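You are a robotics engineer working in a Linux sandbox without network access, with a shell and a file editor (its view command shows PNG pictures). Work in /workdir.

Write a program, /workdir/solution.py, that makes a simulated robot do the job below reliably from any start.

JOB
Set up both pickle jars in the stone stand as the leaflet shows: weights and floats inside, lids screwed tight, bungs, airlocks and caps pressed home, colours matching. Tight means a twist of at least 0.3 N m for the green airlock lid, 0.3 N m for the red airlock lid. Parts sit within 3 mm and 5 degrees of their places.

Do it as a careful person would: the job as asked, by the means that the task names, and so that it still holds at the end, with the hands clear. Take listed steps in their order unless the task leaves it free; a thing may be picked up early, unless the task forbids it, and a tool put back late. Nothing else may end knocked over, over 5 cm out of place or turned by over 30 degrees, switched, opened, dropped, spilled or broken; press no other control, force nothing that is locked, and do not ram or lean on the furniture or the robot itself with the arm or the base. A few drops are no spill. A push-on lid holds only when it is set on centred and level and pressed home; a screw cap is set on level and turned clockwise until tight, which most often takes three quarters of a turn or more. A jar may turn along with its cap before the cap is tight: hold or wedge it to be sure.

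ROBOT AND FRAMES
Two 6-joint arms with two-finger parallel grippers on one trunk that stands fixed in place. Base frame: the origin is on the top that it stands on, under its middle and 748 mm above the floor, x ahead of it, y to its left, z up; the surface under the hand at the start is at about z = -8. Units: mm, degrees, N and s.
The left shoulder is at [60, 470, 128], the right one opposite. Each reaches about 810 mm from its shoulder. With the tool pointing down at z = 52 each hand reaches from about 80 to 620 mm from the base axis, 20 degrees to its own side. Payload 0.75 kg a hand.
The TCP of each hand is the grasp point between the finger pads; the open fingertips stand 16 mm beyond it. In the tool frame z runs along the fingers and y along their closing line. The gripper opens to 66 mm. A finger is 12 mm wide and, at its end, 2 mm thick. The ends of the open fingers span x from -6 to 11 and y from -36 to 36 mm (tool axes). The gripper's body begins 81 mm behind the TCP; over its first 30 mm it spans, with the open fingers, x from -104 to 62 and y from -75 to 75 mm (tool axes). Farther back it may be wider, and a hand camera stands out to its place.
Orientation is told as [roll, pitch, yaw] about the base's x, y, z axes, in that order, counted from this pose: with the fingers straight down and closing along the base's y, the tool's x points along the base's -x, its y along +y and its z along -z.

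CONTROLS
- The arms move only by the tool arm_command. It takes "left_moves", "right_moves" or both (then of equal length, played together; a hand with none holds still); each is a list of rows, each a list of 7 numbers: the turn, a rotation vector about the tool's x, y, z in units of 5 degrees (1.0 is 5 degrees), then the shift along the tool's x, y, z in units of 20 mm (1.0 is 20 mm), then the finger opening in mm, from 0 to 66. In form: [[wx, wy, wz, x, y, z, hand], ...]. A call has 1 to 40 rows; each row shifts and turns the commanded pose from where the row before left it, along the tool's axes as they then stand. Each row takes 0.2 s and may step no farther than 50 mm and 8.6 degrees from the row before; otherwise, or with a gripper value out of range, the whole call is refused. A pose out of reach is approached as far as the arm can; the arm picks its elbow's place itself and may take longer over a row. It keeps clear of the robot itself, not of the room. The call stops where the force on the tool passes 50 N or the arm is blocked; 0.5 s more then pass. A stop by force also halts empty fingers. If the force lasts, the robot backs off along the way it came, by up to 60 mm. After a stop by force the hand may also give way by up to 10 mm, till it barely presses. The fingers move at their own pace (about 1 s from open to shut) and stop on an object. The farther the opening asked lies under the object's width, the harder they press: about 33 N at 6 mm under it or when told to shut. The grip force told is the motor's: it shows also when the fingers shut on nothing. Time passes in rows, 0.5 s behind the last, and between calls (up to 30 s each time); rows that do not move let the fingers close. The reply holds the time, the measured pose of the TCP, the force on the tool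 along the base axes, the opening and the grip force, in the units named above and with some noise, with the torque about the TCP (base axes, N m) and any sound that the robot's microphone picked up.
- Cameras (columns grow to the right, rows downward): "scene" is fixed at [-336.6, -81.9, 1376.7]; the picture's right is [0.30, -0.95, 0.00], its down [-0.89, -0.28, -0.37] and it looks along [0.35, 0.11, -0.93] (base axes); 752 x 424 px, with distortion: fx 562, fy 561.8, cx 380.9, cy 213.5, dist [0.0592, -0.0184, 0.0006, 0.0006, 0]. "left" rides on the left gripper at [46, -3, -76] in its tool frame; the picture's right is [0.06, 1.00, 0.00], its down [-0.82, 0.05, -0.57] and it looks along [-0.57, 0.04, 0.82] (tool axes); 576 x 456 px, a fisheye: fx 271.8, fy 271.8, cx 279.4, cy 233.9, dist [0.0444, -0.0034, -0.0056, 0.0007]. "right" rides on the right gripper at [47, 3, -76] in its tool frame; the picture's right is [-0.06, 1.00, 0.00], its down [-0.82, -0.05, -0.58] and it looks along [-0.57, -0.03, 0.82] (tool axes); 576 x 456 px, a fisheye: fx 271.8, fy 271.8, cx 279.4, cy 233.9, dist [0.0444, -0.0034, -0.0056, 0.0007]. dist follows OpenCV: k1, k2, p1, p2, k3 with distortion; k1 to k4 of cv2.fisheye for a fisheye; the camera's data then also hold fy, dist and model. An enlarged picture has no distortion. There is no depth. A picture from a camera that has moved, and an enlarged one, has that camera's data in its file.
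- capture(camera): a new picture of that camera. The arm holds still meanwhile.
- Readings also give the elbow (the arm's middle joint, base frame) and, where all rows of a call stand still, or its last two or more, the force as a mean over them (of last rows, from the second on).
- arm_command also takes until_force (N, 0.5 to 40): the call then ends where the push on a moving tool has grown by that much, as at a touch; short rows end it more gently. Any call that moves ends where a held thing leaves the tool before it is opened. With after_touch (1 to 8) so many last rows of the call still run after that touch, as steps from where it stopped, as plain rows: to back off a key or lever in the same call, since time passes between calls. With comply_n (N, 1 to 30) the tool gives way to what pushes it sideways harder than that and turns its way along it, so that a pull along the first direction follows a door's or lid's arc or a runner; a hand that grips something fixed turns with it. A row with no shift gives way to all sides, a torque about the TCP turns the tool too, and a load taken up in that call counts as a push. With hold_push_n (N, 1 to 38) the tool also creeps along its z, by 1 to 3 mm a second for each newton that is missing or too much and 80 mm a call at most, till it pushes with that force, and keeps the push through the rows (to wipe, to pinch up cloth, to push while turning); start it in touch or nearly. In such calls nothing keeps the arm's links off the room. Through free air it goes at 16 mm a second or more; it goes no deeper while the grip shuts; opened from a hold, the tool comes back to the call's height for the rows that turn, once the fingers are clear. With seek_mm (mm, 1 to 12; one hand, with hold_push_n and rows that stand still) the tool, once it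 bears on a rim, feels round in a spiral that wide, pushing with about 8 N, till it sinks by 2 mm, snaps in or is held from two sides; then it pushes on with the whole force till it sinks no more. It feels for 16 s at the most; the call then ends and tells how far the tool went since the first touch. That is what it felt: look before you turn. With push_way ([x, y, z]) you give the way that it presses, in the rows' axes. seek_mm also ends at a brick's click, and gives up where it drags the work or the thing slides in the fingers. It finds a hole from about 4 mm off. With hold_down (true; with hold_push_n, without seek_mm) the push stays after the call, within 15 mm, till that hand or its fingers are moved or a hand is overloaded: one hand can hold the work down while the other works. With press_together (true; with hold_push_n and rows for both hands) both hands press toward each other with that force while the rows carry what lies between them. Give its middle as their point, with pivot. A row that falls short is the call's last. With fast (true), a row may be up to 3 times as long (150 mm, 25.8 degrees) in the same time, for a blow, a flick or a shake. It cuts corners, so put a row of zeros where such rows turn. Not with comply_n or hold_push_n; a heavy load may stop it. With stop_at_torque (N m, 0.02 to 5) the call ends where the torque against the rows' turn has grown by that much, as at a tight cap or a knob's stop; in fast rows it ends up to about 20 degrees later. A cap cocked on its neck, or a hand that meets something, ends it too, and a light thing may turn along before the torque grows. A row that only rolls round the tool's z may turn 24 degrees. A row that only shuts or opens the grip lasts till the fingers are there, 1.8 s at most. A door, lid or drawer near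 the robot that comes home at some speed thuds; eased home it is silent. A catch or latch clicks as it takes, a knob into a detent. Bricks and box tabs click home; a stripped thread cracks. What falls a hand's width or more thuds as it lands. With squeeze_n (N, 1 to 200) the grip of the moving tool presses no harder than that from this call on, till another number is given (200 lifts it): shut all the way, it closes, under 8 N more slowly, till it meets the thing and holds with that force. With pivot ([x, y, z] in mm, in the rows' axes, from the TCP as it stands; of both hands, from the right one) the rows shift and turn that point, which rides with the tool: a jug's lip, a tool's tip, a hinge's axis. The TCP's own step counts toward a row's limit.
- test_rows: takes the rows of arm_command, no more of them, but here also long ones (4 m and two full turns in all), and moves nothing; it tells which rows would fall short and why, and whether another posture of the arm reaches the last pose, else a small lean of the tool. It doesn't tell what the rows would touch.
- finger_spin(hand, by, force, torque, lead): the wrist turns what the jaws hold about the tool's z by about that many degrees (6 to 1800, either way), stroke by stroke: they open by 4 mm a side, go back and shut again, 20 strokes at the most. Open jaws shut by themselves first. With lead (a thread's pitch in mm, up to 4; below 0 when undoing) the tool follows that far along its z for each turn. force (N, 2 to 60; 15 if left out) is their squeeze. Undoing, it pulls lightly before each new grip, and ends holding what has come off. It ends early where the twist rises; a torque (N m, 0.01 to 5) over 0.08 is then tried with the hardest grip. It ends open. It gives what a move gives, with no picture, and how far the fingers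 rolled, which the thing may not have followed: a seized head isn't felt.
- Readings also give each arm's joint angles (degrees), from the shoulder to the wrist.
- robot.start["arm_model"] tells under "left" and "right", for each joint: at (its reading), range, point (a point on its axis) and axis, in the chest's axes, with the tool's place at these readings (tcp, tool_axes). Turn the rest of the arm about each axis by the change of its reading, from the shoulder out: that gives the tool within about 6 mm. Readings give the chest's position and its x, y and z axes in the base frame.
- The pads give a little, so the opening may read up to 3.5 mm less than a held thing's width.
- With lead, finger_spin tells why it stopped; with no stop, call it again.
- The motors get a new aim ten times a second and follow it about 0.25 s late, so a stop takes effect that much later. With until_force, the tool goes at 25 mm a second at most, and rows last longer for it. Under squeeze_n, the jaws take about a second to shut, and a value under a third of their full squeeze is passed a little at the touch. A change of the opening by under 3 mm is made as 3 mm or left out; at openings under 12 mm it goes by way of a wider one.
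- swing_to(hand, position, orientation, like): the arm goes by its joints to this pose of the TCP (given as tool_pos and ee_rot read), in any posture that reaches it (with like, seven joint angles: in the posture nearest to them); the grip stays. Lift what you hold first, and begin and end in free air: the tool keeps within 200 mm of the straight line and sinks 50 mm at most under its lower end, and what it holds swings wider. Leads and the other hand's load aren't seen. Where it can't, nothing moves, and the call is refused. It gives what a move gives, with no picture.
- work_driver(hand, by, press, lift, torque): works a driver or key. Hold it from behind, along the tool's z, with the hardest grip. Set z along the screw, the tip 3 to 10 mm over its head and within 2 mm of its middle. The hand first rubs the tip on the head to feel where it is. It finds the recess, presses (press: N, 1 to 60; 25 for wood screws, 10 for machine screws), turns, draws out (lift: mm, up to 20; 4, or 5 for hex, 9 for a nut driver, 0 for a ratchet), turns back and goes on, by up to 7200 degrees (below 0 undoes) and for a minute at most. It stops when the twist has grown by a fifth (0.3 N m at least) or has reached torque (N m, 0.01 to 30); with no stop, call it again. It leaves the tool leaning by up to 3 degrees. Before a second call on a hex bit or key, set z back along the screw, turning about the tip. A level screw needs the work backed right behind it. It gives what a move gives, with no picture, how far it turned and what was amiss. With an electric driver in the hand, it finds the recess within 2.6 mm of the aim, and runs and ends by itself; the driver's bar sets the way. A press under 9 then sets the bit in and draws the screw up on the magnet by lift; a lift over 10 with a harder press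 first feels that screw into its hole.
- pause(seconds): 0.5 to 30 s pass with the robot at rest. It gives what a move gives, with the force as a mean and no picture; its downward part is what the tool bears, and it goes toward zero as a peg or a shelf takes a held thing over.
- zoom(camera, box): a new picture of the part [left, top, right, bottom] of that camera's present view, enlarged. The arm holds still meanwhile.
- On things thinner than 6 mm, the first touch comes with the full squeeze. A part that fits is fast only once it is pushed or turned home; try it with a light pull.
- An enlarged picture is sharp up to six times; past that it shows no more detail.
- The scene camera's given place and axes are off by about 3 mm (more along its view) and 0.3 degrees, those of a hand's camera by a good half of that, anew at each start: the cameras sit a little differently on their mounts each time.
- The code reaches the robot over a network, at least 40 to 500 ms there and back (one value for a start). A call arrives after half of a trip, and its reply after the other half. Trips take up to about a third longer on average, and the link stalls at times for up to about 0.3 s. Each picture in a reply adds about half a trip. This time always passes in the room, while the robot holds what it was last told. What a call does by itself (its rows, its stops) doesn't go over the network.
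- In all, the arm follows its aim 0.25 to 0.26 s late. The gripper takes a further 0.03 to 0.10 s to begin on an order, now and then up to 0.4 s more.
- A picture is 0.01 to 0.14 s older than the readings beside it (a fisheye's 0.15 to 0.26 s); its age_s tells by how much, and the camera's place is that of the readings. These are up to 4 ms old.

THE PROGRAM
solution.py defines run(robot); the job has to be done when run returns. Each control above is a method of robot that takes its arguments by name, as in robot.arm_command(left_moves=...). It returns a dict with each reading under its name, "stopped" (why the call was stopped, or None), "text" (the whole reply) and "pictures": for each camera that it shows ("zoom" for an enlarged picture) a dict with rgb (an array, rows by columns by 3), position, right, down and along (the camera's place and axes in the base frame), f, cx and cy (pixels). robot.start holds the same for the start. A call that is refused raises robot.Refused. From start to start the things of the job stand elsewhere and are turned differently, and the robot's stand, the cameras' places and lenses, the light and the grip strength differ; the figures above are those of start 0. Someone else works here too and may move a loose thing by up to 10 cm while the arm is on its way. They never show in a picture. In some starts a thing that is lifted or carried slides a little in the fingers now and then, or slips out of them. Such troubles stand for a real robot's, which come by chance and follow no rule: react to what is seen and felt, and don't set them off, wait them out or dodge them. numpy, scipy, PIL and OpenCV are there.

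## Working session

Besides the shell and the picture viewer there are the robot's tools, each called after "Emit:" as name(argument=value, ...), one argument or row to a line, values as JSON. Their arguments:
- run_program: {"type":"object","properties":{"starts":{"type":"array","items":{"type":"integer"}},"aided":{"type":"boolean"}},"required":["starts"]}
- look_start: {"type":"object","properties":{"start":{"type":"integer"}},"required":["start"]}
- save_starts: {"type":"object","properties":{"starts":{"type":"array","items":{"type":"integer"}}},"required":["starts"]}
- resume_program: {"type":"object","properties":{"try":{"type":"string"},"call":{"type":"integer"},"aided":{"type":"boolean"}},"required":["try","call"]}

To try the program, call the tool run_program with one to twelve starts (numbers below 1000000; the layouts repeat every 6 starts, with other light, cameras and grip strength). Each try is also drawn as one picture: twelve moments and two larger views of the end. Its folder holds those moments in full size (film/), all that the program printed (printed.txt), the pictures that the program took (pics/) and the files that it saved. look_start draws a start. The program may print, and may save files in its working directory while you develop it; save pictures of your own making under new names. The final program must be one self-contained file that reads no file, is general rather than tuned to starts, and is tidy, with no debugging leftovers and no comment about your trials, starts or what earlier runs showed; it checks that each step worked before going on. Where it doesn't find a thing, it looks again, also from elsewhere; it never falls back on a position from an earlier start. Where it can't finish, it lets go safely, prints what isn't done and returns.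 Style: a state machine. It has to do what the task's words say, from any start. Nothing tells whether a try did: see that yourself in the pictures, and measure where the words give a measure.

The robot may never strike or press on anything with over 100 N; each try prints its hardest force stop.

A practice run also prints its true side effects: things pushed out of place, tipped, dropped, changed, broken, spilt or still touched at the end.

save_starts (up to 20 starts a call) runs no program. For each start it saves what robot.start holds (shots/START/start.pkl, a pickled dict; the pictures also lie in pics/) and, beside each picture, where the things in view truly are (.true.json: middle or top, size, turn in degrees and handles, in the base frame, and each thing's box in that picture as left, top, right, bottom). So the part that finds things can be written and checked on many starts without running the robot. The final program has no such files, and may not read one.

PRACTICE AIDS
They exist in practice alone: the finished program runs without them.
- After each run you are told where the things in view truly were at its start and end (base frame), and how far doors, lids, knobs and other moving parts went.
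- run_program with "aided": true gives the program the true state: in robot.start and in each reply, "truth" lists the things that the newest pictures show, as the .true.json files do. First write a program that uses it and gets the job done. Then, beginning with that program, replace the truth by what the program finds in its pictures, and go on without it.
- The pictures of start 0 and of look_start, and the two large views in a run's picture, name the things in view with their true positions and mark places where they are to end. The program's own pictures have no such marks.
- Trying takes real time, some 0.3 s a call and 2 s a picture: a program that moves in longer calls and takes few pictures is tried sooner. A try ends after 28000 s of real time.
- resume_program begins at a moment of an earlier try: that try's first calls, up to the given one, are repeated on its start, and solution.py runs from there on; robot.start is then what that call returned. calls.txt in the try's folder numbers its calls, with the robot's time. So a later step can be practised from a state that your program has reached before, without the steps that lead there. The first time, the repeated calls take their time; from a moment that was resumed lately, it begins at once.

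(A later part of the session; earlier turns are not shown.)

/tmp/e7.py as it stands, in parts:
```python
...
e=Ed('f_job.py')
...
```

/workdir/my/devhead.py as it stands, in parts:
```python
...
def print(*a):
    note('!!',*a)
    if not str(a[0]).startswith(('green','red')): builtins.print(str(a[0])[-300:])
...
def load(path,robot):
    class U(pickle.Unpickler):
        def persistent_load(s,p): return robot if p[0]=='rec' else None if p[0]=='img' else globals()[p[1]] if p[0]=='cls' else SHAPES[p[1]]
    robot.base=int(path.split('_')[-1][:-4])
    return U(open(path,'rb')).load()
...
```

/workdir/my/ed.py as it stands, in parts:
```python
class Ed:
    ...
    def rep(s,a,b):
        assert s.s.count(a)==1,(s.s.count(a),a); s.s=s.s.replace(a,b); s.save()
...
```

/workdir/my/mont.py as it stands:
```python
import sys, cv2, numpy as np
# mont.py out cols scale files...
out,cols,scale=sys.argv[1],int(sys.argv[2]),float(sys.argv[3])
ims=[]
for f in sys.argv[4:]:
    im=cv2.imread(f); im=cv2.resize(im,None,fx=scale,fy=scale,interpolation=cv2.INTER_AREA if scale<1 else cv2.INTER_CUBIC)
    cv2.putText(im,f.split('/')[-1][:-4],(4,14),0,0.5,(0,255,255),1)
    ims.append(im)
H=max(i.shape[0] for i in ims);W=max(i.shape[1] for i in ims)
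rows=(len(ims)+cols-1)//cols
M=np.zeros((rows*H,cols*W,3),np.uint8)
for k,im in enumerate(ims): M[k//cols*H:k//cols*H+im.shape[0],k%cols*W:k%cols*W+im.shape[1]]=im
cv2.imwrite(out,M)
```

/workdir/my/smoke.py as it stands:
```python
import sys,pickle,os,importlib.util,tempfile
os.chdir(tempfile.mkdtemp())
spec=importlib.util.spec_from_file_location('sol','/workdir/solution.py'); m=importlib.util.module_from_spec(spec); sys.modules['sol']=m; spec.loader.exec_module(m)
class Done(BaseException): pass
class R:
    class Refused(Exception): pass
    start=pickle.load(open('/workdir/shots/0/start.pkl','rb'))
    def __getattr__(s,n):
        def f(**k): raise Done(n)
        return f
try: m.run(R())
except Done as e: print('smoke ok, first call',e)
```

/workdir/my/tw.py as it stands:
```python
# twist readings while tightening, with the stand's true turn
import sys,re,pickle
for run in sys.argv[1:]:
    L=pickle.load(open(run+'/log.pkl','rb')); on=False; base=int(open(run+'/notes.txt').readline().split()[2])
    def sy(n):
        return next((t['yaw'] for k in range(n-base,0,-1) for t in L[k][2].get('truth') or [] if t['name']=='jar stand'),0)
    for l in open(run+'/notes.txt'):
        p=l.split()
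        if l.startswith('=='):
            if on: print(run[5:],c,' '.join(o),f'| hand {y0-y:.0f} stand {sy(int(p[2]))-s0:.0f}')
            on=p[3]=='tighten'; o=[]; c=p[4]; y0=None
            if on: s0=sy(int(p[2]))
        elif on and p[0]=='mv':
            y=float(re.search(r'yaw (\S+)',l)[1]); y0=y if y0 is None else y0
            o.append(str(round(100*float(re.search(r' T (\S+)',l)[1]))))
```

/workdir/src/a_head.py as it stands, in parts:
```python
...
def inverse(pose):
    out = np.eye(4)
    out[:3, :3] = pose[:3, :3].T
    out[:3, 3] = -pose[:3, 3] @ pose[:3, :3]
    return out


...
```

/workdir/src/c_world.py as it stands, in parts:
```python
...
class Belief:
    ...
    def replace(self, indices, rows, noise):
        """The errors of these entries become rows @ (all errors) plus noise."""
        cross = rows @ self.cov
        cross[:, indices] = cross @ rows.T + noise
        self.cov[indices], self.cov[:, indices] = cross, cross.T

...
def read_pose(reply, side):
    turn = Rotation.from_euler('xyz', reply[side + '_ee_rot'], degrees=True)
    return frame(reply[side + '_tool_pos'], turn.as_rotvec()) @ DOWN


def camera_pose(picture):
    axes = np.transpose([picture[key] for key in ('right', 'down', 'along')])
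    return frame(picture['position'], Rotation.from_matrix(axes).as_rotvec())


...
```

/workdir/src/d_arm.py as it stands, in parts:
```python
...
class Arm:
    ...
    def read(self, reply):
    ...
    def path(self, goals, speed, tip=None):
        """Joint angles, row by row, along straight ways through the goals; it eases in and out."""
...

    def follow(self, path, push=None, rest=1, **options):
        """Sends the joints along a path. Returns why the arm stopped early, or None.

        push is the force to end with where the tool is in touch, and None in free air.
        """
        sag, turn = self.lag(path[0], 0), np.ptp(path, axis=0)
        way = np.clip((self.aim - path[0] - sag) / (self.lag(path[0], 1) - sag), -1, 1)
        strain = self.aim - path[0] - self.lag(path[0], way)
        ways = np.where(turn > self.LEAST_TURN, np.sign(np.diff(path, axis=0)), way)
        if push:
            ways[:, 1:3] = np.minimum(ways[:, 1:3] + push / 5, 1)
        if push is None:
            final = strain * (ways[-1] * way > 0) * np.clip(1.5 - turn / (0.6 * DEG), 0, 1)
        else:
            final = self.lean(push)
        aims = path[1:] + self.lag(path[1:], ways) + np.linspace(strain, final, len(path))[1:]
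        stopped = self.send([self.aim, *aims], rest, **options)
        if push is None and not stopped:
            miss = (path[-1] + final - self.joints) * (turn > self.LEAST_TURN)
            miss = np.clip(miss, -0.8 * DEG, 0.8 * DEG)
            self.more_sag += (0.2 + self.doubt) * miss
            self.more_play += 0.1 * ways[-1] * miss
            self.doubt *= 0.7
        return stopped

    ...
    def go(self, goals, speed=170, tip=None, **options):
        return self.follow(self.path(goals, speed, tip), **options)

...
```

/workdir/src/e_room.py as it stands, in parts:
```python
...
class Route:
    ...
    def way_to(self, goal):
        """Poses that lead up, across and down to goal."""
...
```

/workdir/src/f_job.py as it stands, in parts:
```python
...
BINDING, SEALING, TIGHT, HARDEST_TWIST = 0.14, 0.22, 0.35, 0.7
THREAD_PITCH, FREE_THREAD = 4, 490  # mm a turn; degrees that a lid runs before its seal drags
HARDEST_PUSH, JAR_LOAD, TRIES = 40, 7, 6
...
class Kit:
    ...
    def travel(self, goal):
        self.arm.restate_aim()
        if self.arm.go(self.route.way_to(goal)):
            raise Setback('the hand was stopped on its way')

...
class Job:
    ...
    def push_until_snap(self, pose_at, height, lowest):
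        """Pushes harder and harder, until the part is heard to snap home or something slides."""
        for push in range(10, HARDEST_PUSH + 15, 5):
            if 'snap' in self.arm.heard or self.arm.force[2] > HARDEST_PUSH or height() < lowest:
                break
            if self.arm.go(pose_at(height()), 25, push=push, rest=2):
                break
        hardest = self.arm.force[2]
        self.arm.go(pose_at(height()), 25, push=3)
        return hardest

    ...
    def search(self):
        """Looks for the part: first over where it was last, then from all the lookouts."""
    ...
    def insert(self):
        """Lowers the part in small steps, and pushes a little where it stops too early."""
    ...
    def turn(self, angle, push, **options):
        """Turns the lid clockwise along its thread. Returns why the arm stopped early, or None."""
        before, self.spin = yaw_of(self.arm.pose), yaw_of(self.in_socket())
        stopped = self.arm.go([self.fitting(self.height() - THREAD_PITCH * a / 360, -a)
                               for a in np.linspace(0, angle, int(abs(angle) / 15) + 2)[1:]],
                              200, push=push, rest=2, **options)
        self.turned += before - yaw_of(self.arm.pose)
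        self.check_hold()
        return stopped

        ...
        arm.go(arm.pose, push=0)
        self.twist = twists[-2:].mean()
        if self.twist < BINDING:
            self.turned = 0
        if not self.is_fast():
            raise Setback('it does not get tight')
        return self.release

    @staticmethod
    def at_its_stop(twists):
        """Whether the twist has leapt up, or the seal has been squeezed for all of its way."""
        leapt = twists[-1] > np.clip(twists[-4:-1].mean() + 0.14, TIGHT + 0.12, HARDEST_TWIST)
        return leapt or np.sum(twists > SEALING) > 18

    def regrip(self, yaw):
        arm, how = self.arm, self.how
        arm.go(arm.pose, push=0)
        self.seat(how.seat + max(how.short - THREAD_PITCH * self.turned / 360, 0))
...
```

```bash
cd /workdir && python3 my/sum.py runs/025_start*; python3 my/tw.py runs/025_start*
```

```text
025_start26 {'snap': 6} Fmax 31  truth ok | green jar [-0.3 -0.1 1.8] t0.4 ; turned 548 twist 0.52; turned 548 twist 0.57; green float [1.5 0.9 0.6] t0.5  | 77 stand:T 0.90/0.23 s1.3 jar:F 0.48/0.90 s1.9 c0.9; 283 lid:F 0.97/0.96 s6.6 c1.0 bung:T 0.63/0.68 s1.5 | setbacks []
025_start30 {'snap': 6} Fmax 22  truth ok | turned 546 twist 0.46; turned 548 twist 0.49 | 79 stand:T 0.86/0.22 s0.9 jar:F 0.44/0.90 s1.3 c0.9 | setbacks []
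025_start33 {'snap': 6} Fmax 30  truth ok | turned 557 twist 0.51; turned 545 twist 0.47 |  | setbacks ['207 green lid: it does not sit right']
025_start34 {'snap': 6} Fmax 28  truth ok | turned 544 twist 0.51; turned 546 twist 0.53; red airlock [-0.6 0.1 1.8] t0.1  | 91 weight:F 0.04/0.93 s0.5 c0.6; 320 lid:F 0.22/0.96 s1.1 c1.0 bung:T 0.50/0.60 s0.9 | setbacks ['91 green weight: it is not where it was']
025_start35 {'snap': 6} Fmax 23  truth ok | green jar [0.3 0.1 1.7] t0.5 ; turned 543 twist 0.51; turned 544 twist 0.52 | 78 stand:T 0.80/0.22 s0.6 jar:F 0.48/0.90 s1.1 c0.3 | setbacks []
025_start36 {'snap': 6} Fmax 28  truth ok | turned 546 twist 0.55; turned 549 twist 0.64 | 113 weight:F 0.12/0.94 s1.1 c1.0 | setbacks ['113 red weight: it is not where it was']
025_start26 green 7 8 15 16 24 22 28 31 31 31 35 34 39 40 42 36 44 43 41 43 61 20 | hand 50 stand -2
025_start26 red 7 8 10 19 30 34 38 40 42 44 44 45 47 46 45 51 63 9 | hand 49 stand -1
025_start30 green 3 4 2 -4 -4 0 7 14 13 15 21 26 26 27 30 29 33 34 31 36 34 32 40 51 1 | hand -34 stand -1
025_start30 red 5 5 8 24 20 29 25 31 35 31 27 35 31 37 28 36 36 43 55 -1 | hand 49 stand 0
025_start33 green 6 5 5 18 27 26 30 28 32 32 32 31 34 42 45 43 39 48 49 54 52 50 51 2 | hand 58 stand -14
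025_start33 red 7 7 15 19 28 23 24 31 31 30 35 35 34 32 35 36 38 55 12 | hand 45 stand -1
025_start34 green 11 6 12 23 21 24 30 32 35 31 36 37 36 38 39 63 20 | hand 45 stand -1
025_start34 red 3 11 8 21 27 26 28 32 32 37 36 39 39 39 66 3 | hand 46 stand 0
025_start35 green 6 4 8 16 23 19 26 21 25 23 25 22 46 56 3 | hand 44 stand 0
025_start35 red 4 0 0 -1 -5 1 -1 7 13 20 22 39 65 9 | hand -34 stand 0
025_start36 green 9 -5 3 0 -1 5 9 22 24 34 33 37 39 42 44 46 46 49 47 63 4 | hand -34 stand 0
025_start36 red 6 11 11 25 27 28 32 35 36 35 42 47 45 42 41 54 51 57 71 7 | hand 49 stand 0
```

```bash
cd /workdir && cat my/n.sh; my/n.sh 025_start33 172 215 170
```

```text
#!/bin/bash
# n.sh run from to
awk -v a=$2 -v b=$3 '{n=($1=="==")?$3:$2; if ($1=="##") n=p; p=n; if (n+0>=a && n+0<=b) print}' /workdir/runs/$1/notes.txt | sed 's/  */ /g; s/\[ /[/g; s/ \]/]/g; s/\. / /g; s/\.\]/]/g; s/^ mv //' | cut -c1-${4:-170}
172 l 3 sock [-0.6 -0.2 119.1] tilt 0.3 yaw -48 F [4 -5 16] T 0.05 op 56.5 [225 37 136 -2 0] 
173 l 3 sock [-0.7 -0.2 119] tilt 0.3 yaw -57 F [5 -8 19] T 0.18 op 56.5 [225 37 136 -11 0] 
174 l 1 sock [-0.8 -0.3 119] tilt 0.3 yaw -60 F [4 -7 16] T 0.27 op 56.5 [225 37 136 -15 0] 
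175 l 1 sock [-0.7 -0.2 119] tilt 0.3 yaw -62 F [2 -4 14] T 0.26 op 56.5 [225 37 136 -16 0] 
176 l 1 sock [-0.7 -0.1 118.9] tilt 0.3 yaw -64 F [2 -4 14] T 0.30 op 56.5 [225 37 136 -18 0] 
177 l 1 sock [-0.7 -0.1 118.9] tilt 0.3 yaw -64 F [2 -4 14] T 0.28 op 56.5 [225 37 136 -19 0] 
178 l 1 sock [-0.7 -0.1 118.8] tilt 0.4 yaw -66 F [2 -2 14] T 0.32 op 56.5 [225 37 136 -20 0] 
179 l 1 sock [-0.6 -0.1 118.8] tilt 0.3 yaw -68 F [2 -3 13] T 0.32 op 56.5 [225 37 136 -22 0] 
180 l 1 sock [-0.6 -0.1 118.8] tilt 0.4 yaw -69 F [2 -3 13] T 0.32 op 56.5 [225 37 136 -23 0] 
181 l 1 sock [-0.7 -0 118.8] tilt 0.3 yaw -70 F [2 -3 14] T 0.31 op 56.5 [225 37 136 -25 0] 
182 l 1 sock [-0.6 -0 118.8] tilt 0.3 yaw -72 F [3 -7 16] T 0.34 op 56.5 [225 37 136 -26 0] 
183 l 1 sock [-0.8 -0.2 118.7] tilt 0.4 yaw -73 F [1 -2 14] T 0.42 op 56.5 [225 37 136 -27 0] 
184 l 1 sock [-0.9 -0.1 118.6] tilt 0.3 yaw -75 F [0 2 13] T 0.45 op 56.5 [225 37 136 -29 0] 
185 l 1 sock [-1.2 -0.2 118.6] tilt 0.3 yaw -76 F [0 -3 14] T 0.43 op 56.5 [225 37 136 -30 0] 
186 l 1 sock [-1.6 -0.2 118.7] tilt 0.5 yaw -78 F [1 -2 13] T 0.39 op 56.5 [224 37 136 -32 0] 
187 l 1 sock [-1.8 0.2 118.6] tilt 0.5 yaw -79 F [0 -2 15] T 0.48 op 56.5 [224 37 136 -34 0] 
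188 l 1 sock [-1.9 0.3 118.6] tilt 0.5 yaw -81 F [-1 -1 16] T 0.49 op 56.5 [224 37 135 -35 0] 
189 l 1 sock [-1.9 0.3 118.6] tilt 0.6 yaw -82 F [0 -1 17] T 0.54 op 56.5 [224 37 135 -36 0] 
190 l 1 sock [-1.9 0.4 118.6] tilt 0.5 yaw -84 F [-1 -0 17] T 0.52 op 56.5 [224 37 135 -38 0] 
191 l 1 sock [-2 0.6 118.6] tilt 0.5 yaw -85 F [-3 3 17] T 0.50 op 56.5 [224 37 135 -39 0] 
192 l 1 sock [-2.1 0.8 118.6] tilt 0.6 yaw -87 F [-2 4 18] T 0.51 op 56.5 [224 38 135 -41 0] 
193 l 1 sock [-2.1 0.8 118.7] tilt 0.6 yaw -87 F [1 2 9] T 0.02 op 56.5 [224 38 135 -41 0] 
== call 193 release green lid t 357.4
194 l 0 [226.4 37.3 143.7] yaw -87 F [-0 2 0] T -0.02 op 66.0 [224 38 136 -41 0] 
195 l 12 [226.4 36.6 137.4] yaw -98 F [0 -2 4] T 0.01 op 66.0 [224 38 136 -41 0] 
196 l 10 [225.9 36.4 155.8] yaw -99 F [0 0 -5] T 0.05 op 66.0 [224 38 136 -41 0] 
197 l 5 [226 35.4 199.5] yaw -99 F [-5 12 -5] T -0.03 op 66.0 [224 38 136 -41 0] 
== call 197 check green lid t 367.2
 look 198 stand:N 0.26/0.33 s1.3 c0.5
 look 199 lid:T 0.78/1.00 s0.9
200 l 3 [220.5 12.2 215.7] yaw -99 F [-5 14 -6] T -0.03 op 66.0 [224 38 136 -41 0] 
 look 201 stand:N 0.24/0.31 s1.3 c0.5
 look 202 lid:T 0.96/1.00 s0.5
203 l 5 [167.7 48.2 259.2] yaw -90 F [4 -13 6] T 0.00 op 66.0 [224 38 136 -41 0] 
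205 l 5 [248.6 90.8 270.2] yaw -90 F [6 -12 6] T 0.00 op 66.0 [224 38 136 -41 0] 
207 l 10 [168.8 330.3 268.9] yaw -90 F [3 -6 4] T 0.04 op 66.0 [224 38 136 -41 0] 
== call 207 recover green lid t 381.6
208 l 0 [168.8 330.3 268.9] yaw -90 F [2 -5 4] T 0.05 op 66.0 [224 38 136 -41 0] 
209 l 1 [168.8 330.3 268.9] yaw -90 F [3 -5 4] T 0.02 op 66.0 [224 38 136 -41 0] 
== call 209 approach green lid t 383.9
211 l 13 [225.5 39 215.2] yaw -89 F [6 -14 4] T 0.00 op 66.0 [224 38 136 -41 0] 
 look 212 lid:T 0.84/1.00 s1.0
213 l 3 [227 38.5 175.3] yaw -90 F [1 -3 4] T 0.00 op 66.0 [224 38 136 -41 0] 
 look 214 lid:T 0.77/1.00 s1.2
== call 214 check green lid t 390.5
 look 215 stand:T 0.95/0.35 s1.8
```

```bash
cd /workdir && cat my/tw.py; cat > my/tw2.py <<'E'
import sys,re
for run in sys.argv[1:]:
    lines=open(run+'/notes.txt').read().split('\n'); seq=None
    for l in lines:
        if l.startswith('=='):
            if seq:
                seq=seq[:-1]; k=max(i for i,(y,t) in enumerate(seq) if t<=0.14)+1 if any(t<=.14 for y,t in seq) else 0
                if k<len(seq): print(run[5:],col,' '.join(f'{y-seq[-1][0]}:{int(t*100)}' for y,t in seq[max(k-1,0):k+3]),'..',' '.join(str(int(t*100)) for y,t in seq[-4:]))
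            seq=[] if ' tighten ' in l else None; col=l.split()[4]
        elif seq is not None and ' mv ' in l:
            m=re.search(r'yaw (-?\d+).* T (\S+)',l); seq.append((int(m[1]),float(m[2])))
E
python3 my/tw2.py runs/025_start* runs/023_start* runs/022_start*
```

```text
# twist readings while tightening, with the stand's true turn
import sys,re,pickle
for run in sys.argv[1:]:
    L=pickle.load(open(run+'/log.pkl','rb')); on=False; base=int(open(run+'/notes.txt').readline().split()[2])
    def sy(n):
        return next((t['yaw'] for k in range(n-base,0,-1) for t in L[k][2].get('truth') or [] if t['name']=='jar stand'),0)
    for l in open(run+'/notes.txt'):
        p=l.split()
        if l.startswith('=='):
            if on: print(run[5:],c,' '.join(o),f'| hand {y0-y:.0f} stand {sy(int(p[2]))-s0:.0f}')
            on=p[3]=='tighten'; o=[]; c=p[4]; y0=None
            if on: s0=sy(int(p[2]))
        elif on and p[0]=='mv':
            y=float(re.search(r'yaw (\S+)',l)[1]); y0=y if y0 is None else y0
            o.append(str(round(100*float(re.search(r' T (\S+)',l)[1]))))
025_start26 green 40:8 31:15 27:16 24:24 .. 43 41 43 61
025_start26 red 30:10 21:19 17:30 16:34 .. 46 45 51 63
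025_start30 green 26:13 25:15 21:21 17:26 .. 34 32 40 51
025_start30 red 30:8 21:24 19:20 18:28 .. 36 36 43 55
025_start33 green 39:5 30:18 27:27 25:26 .. 54 52 50 51
025_start33 red 36:7 26:15 22:19 18:28 .. 35 36 38 55
025_start34 green 26:12 17:23 15:21 14:24 .. 36 38 39 63
025_start34 red 27:8 18:21 14:27 12:26 .. 39 39 39 66
025_start35 green 25:8 16:16 12:23 11:19 .. 25 22 46 56
025_start35 red 17:13 8:20 4:22 1:39 .. 20 22 39 65
025_start36 green 28:9 19:22 16:24 14:34 .. 46 49 47 63
025_start36 red 30:11 21:25 19:27 18:28 .. 54 51 56 71
023_start22 green 27:10 18:24 17:23 15:26 .. 34 38 42 68
023_start22 red 27:9 17:22 14:27 12:22 .. 37 28 31 62
023_start27 green 25:10 16:23 15:21 13:26 .. 35 30 37 73
023_start27 red 26:10 17:28 16:22 14:28 .. 42 38 38 57
023_start28 green 33:6 23:17 20:21 16:23 .. 36 41 37 85
023_start28 red 24:11 15:22 11:23 10:28 .. 35 36 36 71
023_start29 green 24:12 15:25 14:28 12:34 .. 39 41 38 63
023_start29 red 28:9 19:16 15:23 13:22 .. 32 33 47 71
023_start30 green 25:12 16:22 12:28 11:28 .. 36 36 45 61
023_start30 red 48:9 39:24 38:24 36:26 .. 56 34 51 54
023_start31 green 36:4 26:16 22:17 18:22 .. 36 35 38 59
023_start31 red 21:13 12:31 11:30 9:35 .. 36 37 34 65
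022_start0 green 26:14 17:19 13:21 9:27 .. 32 32 33 60
022_start0 red 0:9 0:61 .. -5 53 9 61
022_start1 green 34:5 24:15 15:23 11:30 .. 34 38 31 61
022_start1 red 0:2 0:55 .. -5 53 2 55
022_start2 green 28:12 19:17 15:28 11:32 .. 50 48 51 55
022_start2 red 1:5 0:43 .. 7 43 5 43
022_start22 green 23:12 14:27 10:28 6:38 .. 37 36 40 66
022_start22 red 1:3 0:59 .. 7 48 3 59
022_start23 green 33:10 24:15 15:24 11:28 .. 31 35 54 106
022_start23 red 5:-9 0:121 .. -14 25 -9 121
022_start24 green 24:14 16:31 14:39 12:42 .. 46 47 51 101
022_start24 red 0:10 0:54 .. 12 51 10 54
022_start25 green 36:10 26:15 18:32 16:34 .. 53 51 52 54
022_start25 red 1:12 0:52 .. 2 50 12 52
022_start3 green 25:11 16:18 12:28 9:31 .. 35 33 34 70
022_start3 red 0:-9 0:70 .. -8 34 -9 70
```

```bash
cd /workdir && cat > my/off.py <<'E'
# true offsets of weights and floats from the jar axis, averaged over all readings after placing
import sys,pickle,numpy as np
np.set_printoptions(precision=1,suppress=True)
A={}
for run in sys.argv[1:]:
    try: L=pickle.load(open(run+'/log.pkl','rb'))
    except Exception: continue
    O={}
    for _,_,r in L:
        T=[t for t in r.get('truth') or [] if 'size' in t]
        for t in T:
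            k=t['name'].split()[-1]
            if k in('weight','float'):
                for j in T:
                    if j['name'].split()[-1]==('jar' if k=='weight' else 'airlock'):
                        d=np.subtract(t['centre'],j['centre'])
                        if np.linalg.norm(d[:2])<6 and abs(d[2]-(49 if k=='weight' else 13.5))<1.1: O.setdefault((k,j['name'][0]),[]).append(d[:2])
    print(run[5:],' '.join(f'{k[0][0]}{k[1]} {v[0]}>{v[-1]}' for k,v in O.items()).replace('. ',' ').replace('.]',']').replace('[ ','['))
    for k,v in O.items(): A.setdefault(k,[]).append(np.mean(np.unique(v,axis=0),0))
for k,v in A.items(): print(k,len(v),np.mean(v,0),np.std(v,0).round(2),np.linalg.norm(v,axis=1).max())
E
python3 my/off.py runs/025_start* runs/023_start* runs/022_start* | tail -20
```

```text
023_start22 wg [-1  1]>[-1  0] wr [0 1]>[0 1] fg [-1 -1]>[-1  0] fr [-1 -1]>[0 -1]
023_start26 
023_start27 wg [-1  0]>[-1 -1] wr [1 1]>[1 0] fg [-1  0]>[-1  0] fr [1 0]>[1 0]
023_start28 wg [0 0]>[1 0] wr [-1  1]>[-1  1] fg [0 -1]>[0 -1] fr [0 -1]>[0 -1]
023_start29 wg [1 -1]>[1 -1] wr [0 1]>[1 1] fg [0 -1]>[0 0] fr [1 0]>[1 0]
023_start30 wg [-1  0]>[-1 -1] wr [0 0]>[1 1]
023_start31 wg [-1  1]>[-1  1] wr [0 1]>[0 0] fg [1 0]>[0 0] fr [0 0]>[0 0]
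023_start32 
022_start0 wg [1 0]>[0 -1] wr [0 -1]>[0 1] fg [1 0]>[0 0]
022_start1 wg [1 0]>[1 0] wr [0 1]>[1 0] fg [0 0]>[0 1]
022_start2 wg [0 1]>[-1  1] wr [0 1]>[1 2] fg [-1  0]>[-1  0] fr [1 0]>[1 1]
022_start22 wg [-1  0]>[0 0] wr [1 1]>[0 0] fr [0 -1]>[0 -1]
022_start23 wg [0 -1]>[0 -1] wr [0 0]>[0 -1] fg [0 0]>[0 0] fr [-1  0]>[-1  0]
022_start24 wg [0 0]>[-1 -1] wr [0 2]>[0 0] fg [0 0]>[-1 -1] fr [0 -1]>[0 -1]
022_start25 wg [0 1]>[-1  0] wr [0 1]>[-2 -1] fg [0 0]>[0 -1] fr [0 1]>[0 1]
022_start3 wg [1 -1]>[-1  1] wr [0 1]>[0 0] fg [1 0]>[0 0]
('weight', 'g') 20 [-0.2 -0.2] [0.5 0.7] 1.5811388300841898
('weight', 'r') 20 [0.1 0.5] [0.6 0.7] 2.280350850198276
('float', 'g') 18 [-0.1 -0. ] [0.6 0.4] 1.5811388300841898
('float', 'r') 16 [ 0.1 -0.2] [0.4 0.6] 1.3743685418725535
```

```bash
cd /workdir && my/n.sh 025_start34 308 328 150; echo; my/n.sh 025_start26 275 286 150
```

```text
 look 308 bung:T 0.99/1.00 s0.7
== call 308 pick red bung t 494.8
309 r 2 [11.9 -189 51.6] yaw 90 F [-1 6 -2] T -0.05 op 45.1 [17 -191 16 -92 0] 
310 r 2 [12.3 -191.5 47.8] yaw 90 F [0 1 3] T -0.01 op 45.1 [17 -191 16 -92 0] 
311 r 3 [12.2 -190.7 33.5] yaw 90 F [-0 3 3] T -0.03 op 45.1 [17 -191 16 -92 0] 
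312 r 2 [11.7 -188.3 32.2] yaw 90 F [2 -6 0] T -0.02 op 45.1 [17 -191 16 -92 0] 
313 r 2 [12.9 -190.6 33.2] yaw 90 F [-2 7 -2] T 0.01 op 45.1 [17 -191 16 -92 0] 
314 r 1 [12.4 -190.7 32] yaw 90 F [1 -6 -0] T -0.04 op 45.1 [17 -191 16 -92 0] 
315 r 0 [12.4 -190.6 31.8] yaw 90 F [2 -6 1] T 0.02 op 20.7 [16 -191 16 -91 0] 
316 r 4 [11.9 -190 67.3] yaw 90 F [1 -0 -6] T -0.04 op 20.4 [16 -191 52 -91 0] 
== call 316 bring red bung t 506.2
318 r 14 [172.9 -47.9 202.5] yaw 87 F [-4 -9 -4] T 0.00 op 20.4 [175 -49 186 -94 0] 
 look 319 stand:T 0.99/0.21 s1.4
 look 320 lid:F 0.22/0.96 s1.1 c1.0 bung:T 0.50/0.60 s0.9
321 r 6 sock [0 -1 34.6] tilt 0.2 yaw 86 F [2 10 3] T 0.02 op 23.5 [177 -74 170 -95 9] 
 look 322 lid:T 0.92/0.59 s1.5 bung:T 0.34/0.77 s2.3
== call 322 insert red bung t 513.4
323 r 9 sock [-1.4 0.4 25.2] tilt 0.2 yaw 86 F [-0 2 4] T 0.00 op 23.5 [174 -73 160 -95 0] 
324 r 2 sock [0 -0 25.1] tilt 0.1 yaw 86 F [-1 -2 2] T 0.01 op 23.5 [175 -73 160 -95 0] 
325 r 2 sock [0.4 0.3 19.7] tilt 0.2 yaw 85 F [0 1 4] T 0.04 op 23.5 [176 -73 155 -95 0] 
326 r 2 sock [0.2 -0 16.8] tilt 0.2 yaw 86 F [1 2 6] T -0.02 op 23.5 [175 -73 152 -95 0] 
 look 327 lid:T 0.82/0.51 s0.9 bung:T 0.92/0.67 s0.3
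== call 327 fasten red bung t 520.1
== call 327 press red bung t 520.1
328 r 0 sock [0.3 0.3 16.9] tilt 0.3 yaw 86 F [1 2 8] T -0.01 op 23.0 [175 -73 152 -95 0] 

275 l 1 [65.8 209.3 30.2] yaw -69 F [1 -7 -3] T -0.05 op 45.1 [61 207 14 -91 0] 
276 l 1 [64.4 209 30.2] yaw -69 F [0 7 -0] T 0.02 op 45.1 [61 207 14 -91 0] 
277 l 1 [65.6 207.9 30.3] yaw -69 F [-0 6 -0] T 0.07 op 45.1 [61 207 14 -91 0] 
278 l 0 [66.2 207.3 29.9] yaw -69 F [0 4 -1] T 0.03 op 23.5 [62 207 14 -91 0] 
279 l 4 [66.7 205.7 66.5] yaw -69 F [0 0 -6] T -0.03 op 23.5 [62 206 50 -91 0] 
== call 279 bring green bung t 448.7
281 l 12 [148.6 38.3 200.3] yaw -90 F [-2 9 -3] T 0.05 op 23.5 [145 39 182 -112 0] 
 look 282 stand:T 0.89/0.23 s1.5
 look 283 lid:F 0.97/0.96 s6.6 c1.0 bung:T 0.63/0.68 s1.5
284 l 3 sock [-0.3 -1.1 34] tilt 0.2 yaw -91 F [2 -11 3] T 0.00 op 24.0 [146 63 167 -113 1] 
 look 285 lid:T 0.78/0.65 s1.5 bung:T 0.84/0.69 s1.4
== call 285 insert green bung t 454.4
286 l 2 sock [-0.5 -0.1 26.5] tilt 0.1 yaw -91 F [2 -10 2] T 0.05 op 24.5 [145 64 159 -113 1] 
```

```bash
cd /workdir && python3 my/mont.py my/m.png 4 0.6 runs/025_start34/v319*.jpg runs/025_start34/v320*.jpg runs/025_start26/v282*.jpg runs/025_start26/v283*.jpg; my/n.sh 025_start34 328 336 150
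```

```text
328 r 0 sock [0.3 0.3 16.9] tilt 0.3 yaw 86 F [1 2 8] T -0.01 op 23.0 [175 -73 152 -95 0] 
329 r 2 sock [-0 0 15.5] tilt 0.3 yaw 86 F [2 5 17] T -0.05 op 23.0 [175 -73 151 -94 0] snap 
330 r 1 sock [0.2 -0.2 15.7] tilt 0.0 yaw 86 F [2 10 7] T -0.02 op 23.0 [175 -73 151 -94 0] 
== call 330 release red bung t 524.1
331 r 0 [172.4 -72.5 167.4] yaw 86 F [1 5 3] T -0.01 op 37.0 [175 -73 151 -94 0] 
332 r 4 [171.9 -72.3 200.6] yaw 86 F [0 0 -5] T 0.01 op 37.0 [175 -73 151 -94 0] 
== call 332 check red bung t 526.7
 look 333 stand:T 0.96/0.27 s0.8
 look 334 bung:T 0.90/1.00 s3.1
== call 334 next_part red bung t 526.7
## placed red bung [0 -0 1] tilt 0.1 setbacks 0
335 r 10 [169.1 -330 200.9] yaw 90 F [2 5 2] T 0.00 op 37.0 [175 -73 151 -94 0] 
== call 335 approach green airlock t 530.3
```

View /workdir/my/m.png

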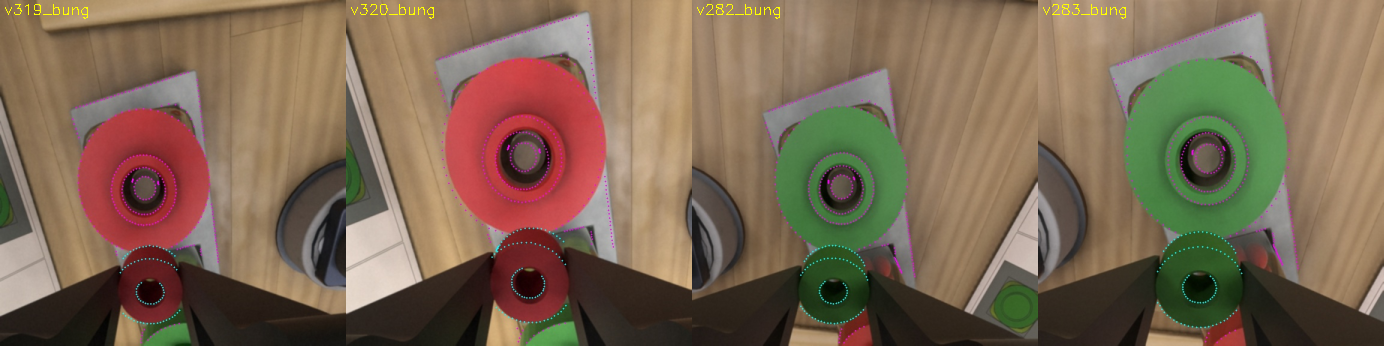

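```bash
cd /workdir && python3 - <<'E'
import pickle,numpy as np
np.set_printoptions(precision=2,suppress=True,linewidth=200)
for run,a,b,s in(('025_start34',318,321,'right'),('025_start26',281,284,'left')):
    L=pickle.load(open(f'runs/{run}/log.pkl','rb'))
    for n in range(a,b):
        name,kw,r=L[n]; p=(r.get('pictures') or {}).get('zoom')
        print(n,name,r.get('clock'),r.get(s+'_tool_pos'),r.get(s+'_ee_rot'),p and (np.array(p['position']),np.array(p['along'])*57.3,p.get('age_s')))
# how much does the camera place change between the move's reply and the first picture, over all runs
import glob,sys
sys.path.insert(0,'/workdir'); import solution as S
D=[]
for run in glob.glob('runs/025_*'):
    L=pickle.load(open(run+'/log.pkl','rb')); lens={s:S.inverse(S.read_pose(L[0][2],s))@S.camera_pose(L[0][2]['pictures'][s]) for s in('left','right')}
    d=[];e=[]
    for (n0,k0,r0),(n1,k1,r1) in zip(L,L[1:]):
        if n1=='zoom':
            s=k1['camera']; P=S.camera_pose(r1['pictures']['zoom'])
            if n0=='arm_command': d.append(np.linalg.norm(((S.read_pose(r0,s)@lens[s]-P)@(0,0,150,1))))
            if n0=='zoom': e.append(np.linalg.norm((S.camera_pose(r0['pictures']['zoom'])-P)@(0,0,150,1)))
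    print(run,'first',np.percentile(d,[50,75,90,100]),'later',np.percentile(e,[50,75,90,100]),L[-1][2].get('clock'))
E
rm -rf __pycache__
```

```text
318 arm_command 509.9 [170.2, -44.2, 204.3] [1.9, -1.5, 87.3] None
319 zoom None None None (array([168.2, -92.9, 278.8]), array([  2.02,  34.08, -46.02]), 0.209)
320 zoom None None None (array([168.3, -92.8, 278.8]), array([  2.05,  34.08, -46.02]), 0.228)
281 arm_command 452.0 [149.8, 37.5, 200.3] [2.1, 1.3, -96.7] None
282 zoom None None None (array([149.8,  83.3, 278. ]), array([ -0.07, -32.08, -47.47]), 0.246)
283 zoom None None None (array([149.8,  83.4, 278. ]), array([ -0.06, -32.08, -47.47]), 0.224)
runs/025_start26 first [0.39 0.52 0.59 2.53] later [0.02 0.11 0.14 0.76] 745.9
runs/025_start30 first [0.31 0.45 0.55 1.14] later [0.   0.01 0.1  0.15] 847.8
runs/025_start34 first [0.39 0.52 0.66 0.76] later [0.   0.02 0.11 0.19] 777.8
runs/025_start36 first [0.4  0.51 0.65 1.27] later [0.01 0.1  0.14 0.82] 793.8
runs/025_start33 first [0.43 0.55 0.65 0.97] later [0.   0.   0.01 0.11] 943.3
runs/025_start35 first [0.52 0.67 0.74 0.93] later [0.01 0.15 0.23 0.69] 816.2
```

```bash
cd /workdir && cat my/ed.py && python3 - <<'E'
import sys; sys.path.insert(0,'my')
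from ed import Ed
e=Ed('src/d_arm.py')
e.rep("def follow(self, path, push=None, rest=1, **options):","def follow(self, path, push=None, rest=2, **options):")
e=Ed('src/f_job.py')
e.rep("self.arm.go(self.route.way_to(goal)):","self.arm.go(self.route.way_to(goal), rest=3):")
e.rep("25, push=push, rest=2):","25, push=push):")
e.rep("200, push=push, rest=2, **options)","200, push=push, **options)")
e.rep("THREAD_PITCH, FREE_THREAD = 4, 490  # mm a turn; degrees that a lid runs before its seal drags","THREAD_PITCH = 4\nFREE_THREAD, WHOLE_THREAD = 490, 552  # degrees of the hand: till the seal drags, and to the stop")
e.rep('''    @staticmethod
    def at_its_stop(twists):''','''    def at_its_stop(self, twists):''')
e.rep("        return leapt or np.sum(twists > SEALING) > 18","        run_out = self.turned > WHOLE_THREAD and twists[-2:].min() > TIGHT\n        return leapt or run_out or np.sum(twists > SEALING) > 18")
E
git diff --stat 2>/dev/null; grep -n "rest=" src/*.py; grep -n "THREAD" src/f_job.py; my/build.sh my/full.py; python3 my/smoke.py; rm -rf __pycache__
```

```text
class Ed:
    def __init__(s,f): s.f='/workdir/src/'+f; s.s=open(s.f).read()
    def rep(s,a,b):
        assert s.s.count(a)==1,(s.s.count(a),a); s.s=s.s.replace(a,b); s.save()
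    def span(s,a,b,new):
        i=s.s.index(a); j=s.s.index(b,i); s.s=s.s[:i]+new+s.s[j:]; s.save()
    def save(s): open(s.f,'w').write(s.s)
src/d_arm.py:87:    def follow(self, path, push=None, rest=1, **options):
src/d_arm.py:112:    def rows(self, aims, rest=0):
src/f_job.py:248:            if self.arm.go(pose_at(height()), 25, push=push, rest=2):
src/f_job.py:392:                              200, push=push, rest=2, **options)
25:THREAD_PITCH, FREE_THREAD = 4, 490  # mm a turn; degrees that a lid runs before its seal drags
390:        stopped = self.arm.go([self.fitting(self.height() - THREAD_PITCH * a / 360, -a)
400:        while (left := FREE_THREAD - self.turned) > 5:
415:            elif len(twists) > 4 and self.turned < FREE_THREAD - 30:
439:        self.seat(how.seat + max(how.short - THREAD_PITCH * self.turned / 360, 0))
smoke ok, first call arm_commandTraceback (most recent call last):
  File "<stdin>", line 3, in <module>
  File "/workdir/my/ed.py", line 2, in __init__
    def __init__(s,f): s.f='/workdir/src/'+f; s.s=open(s.f).read()
                                                  ~~~~^^^^^
FileNotFoundError: [Errno 2] No such file or directory: '/workdir/src/src/d_arm.py'
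```

```bash
cd /workdir && python3 - <<'E'
import sys; sys.path.insert(0,'my')
from ed import Ed
e=Ed('d_arm.py')
e.rep("def follow(self, path, push=None, rest=1, **options):","def follow(self, path, push=None, rest=2, **options):")
e=Ed('f_job.py')
e.rep("self.arm.go(self.route.way_to(goal)):","self.arm.go(self.route.way_to(goal), rest=3):")
e.rep("25, push=push, rest=2):","25, push=push):")
e.rep("200, push=push, rest=2, **options)","200, push=push, **options)")
e.rep("THREAD_PITCH, FREE_THREAD = 4, 490  # mm a turn; degrees that a lid runs before its seal drags","THREAD_PITCH = 4\nFREE_THREAD, WHOLE_THREAD = 490, 552  # degrees of the hand: till the seal drags, and to the stop")
e.rep('''    @staticmethod
    def at_its_stop(twists):''','''    def at_its_stop(self, twists):''')
e.rep("        return leapt or np.sum(twists > SEALING) > 18","        run_out = self.turned > WHOLE_THREAD and twists[-2:].min() > TIGHT\n        return leapt or run_out or np.sum(twists > SEALING) > 18")
E
grep -n "rest=" src/*.py; my/build.sh my/full.py; python3 my/smoke.py; rm -rf __pycache__; cp -r src my/src_026
```

```text
src/d_arm.py:87:    def follow(self, path, push=None, rest=2, **options):
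src/d_arm.py:112:    def rows(self, aims, rest=0):
src/f_job.py:61:        if self.arm.go(self.route.way_to(goal), rest=3):
smoke ok, first call arm_command
```

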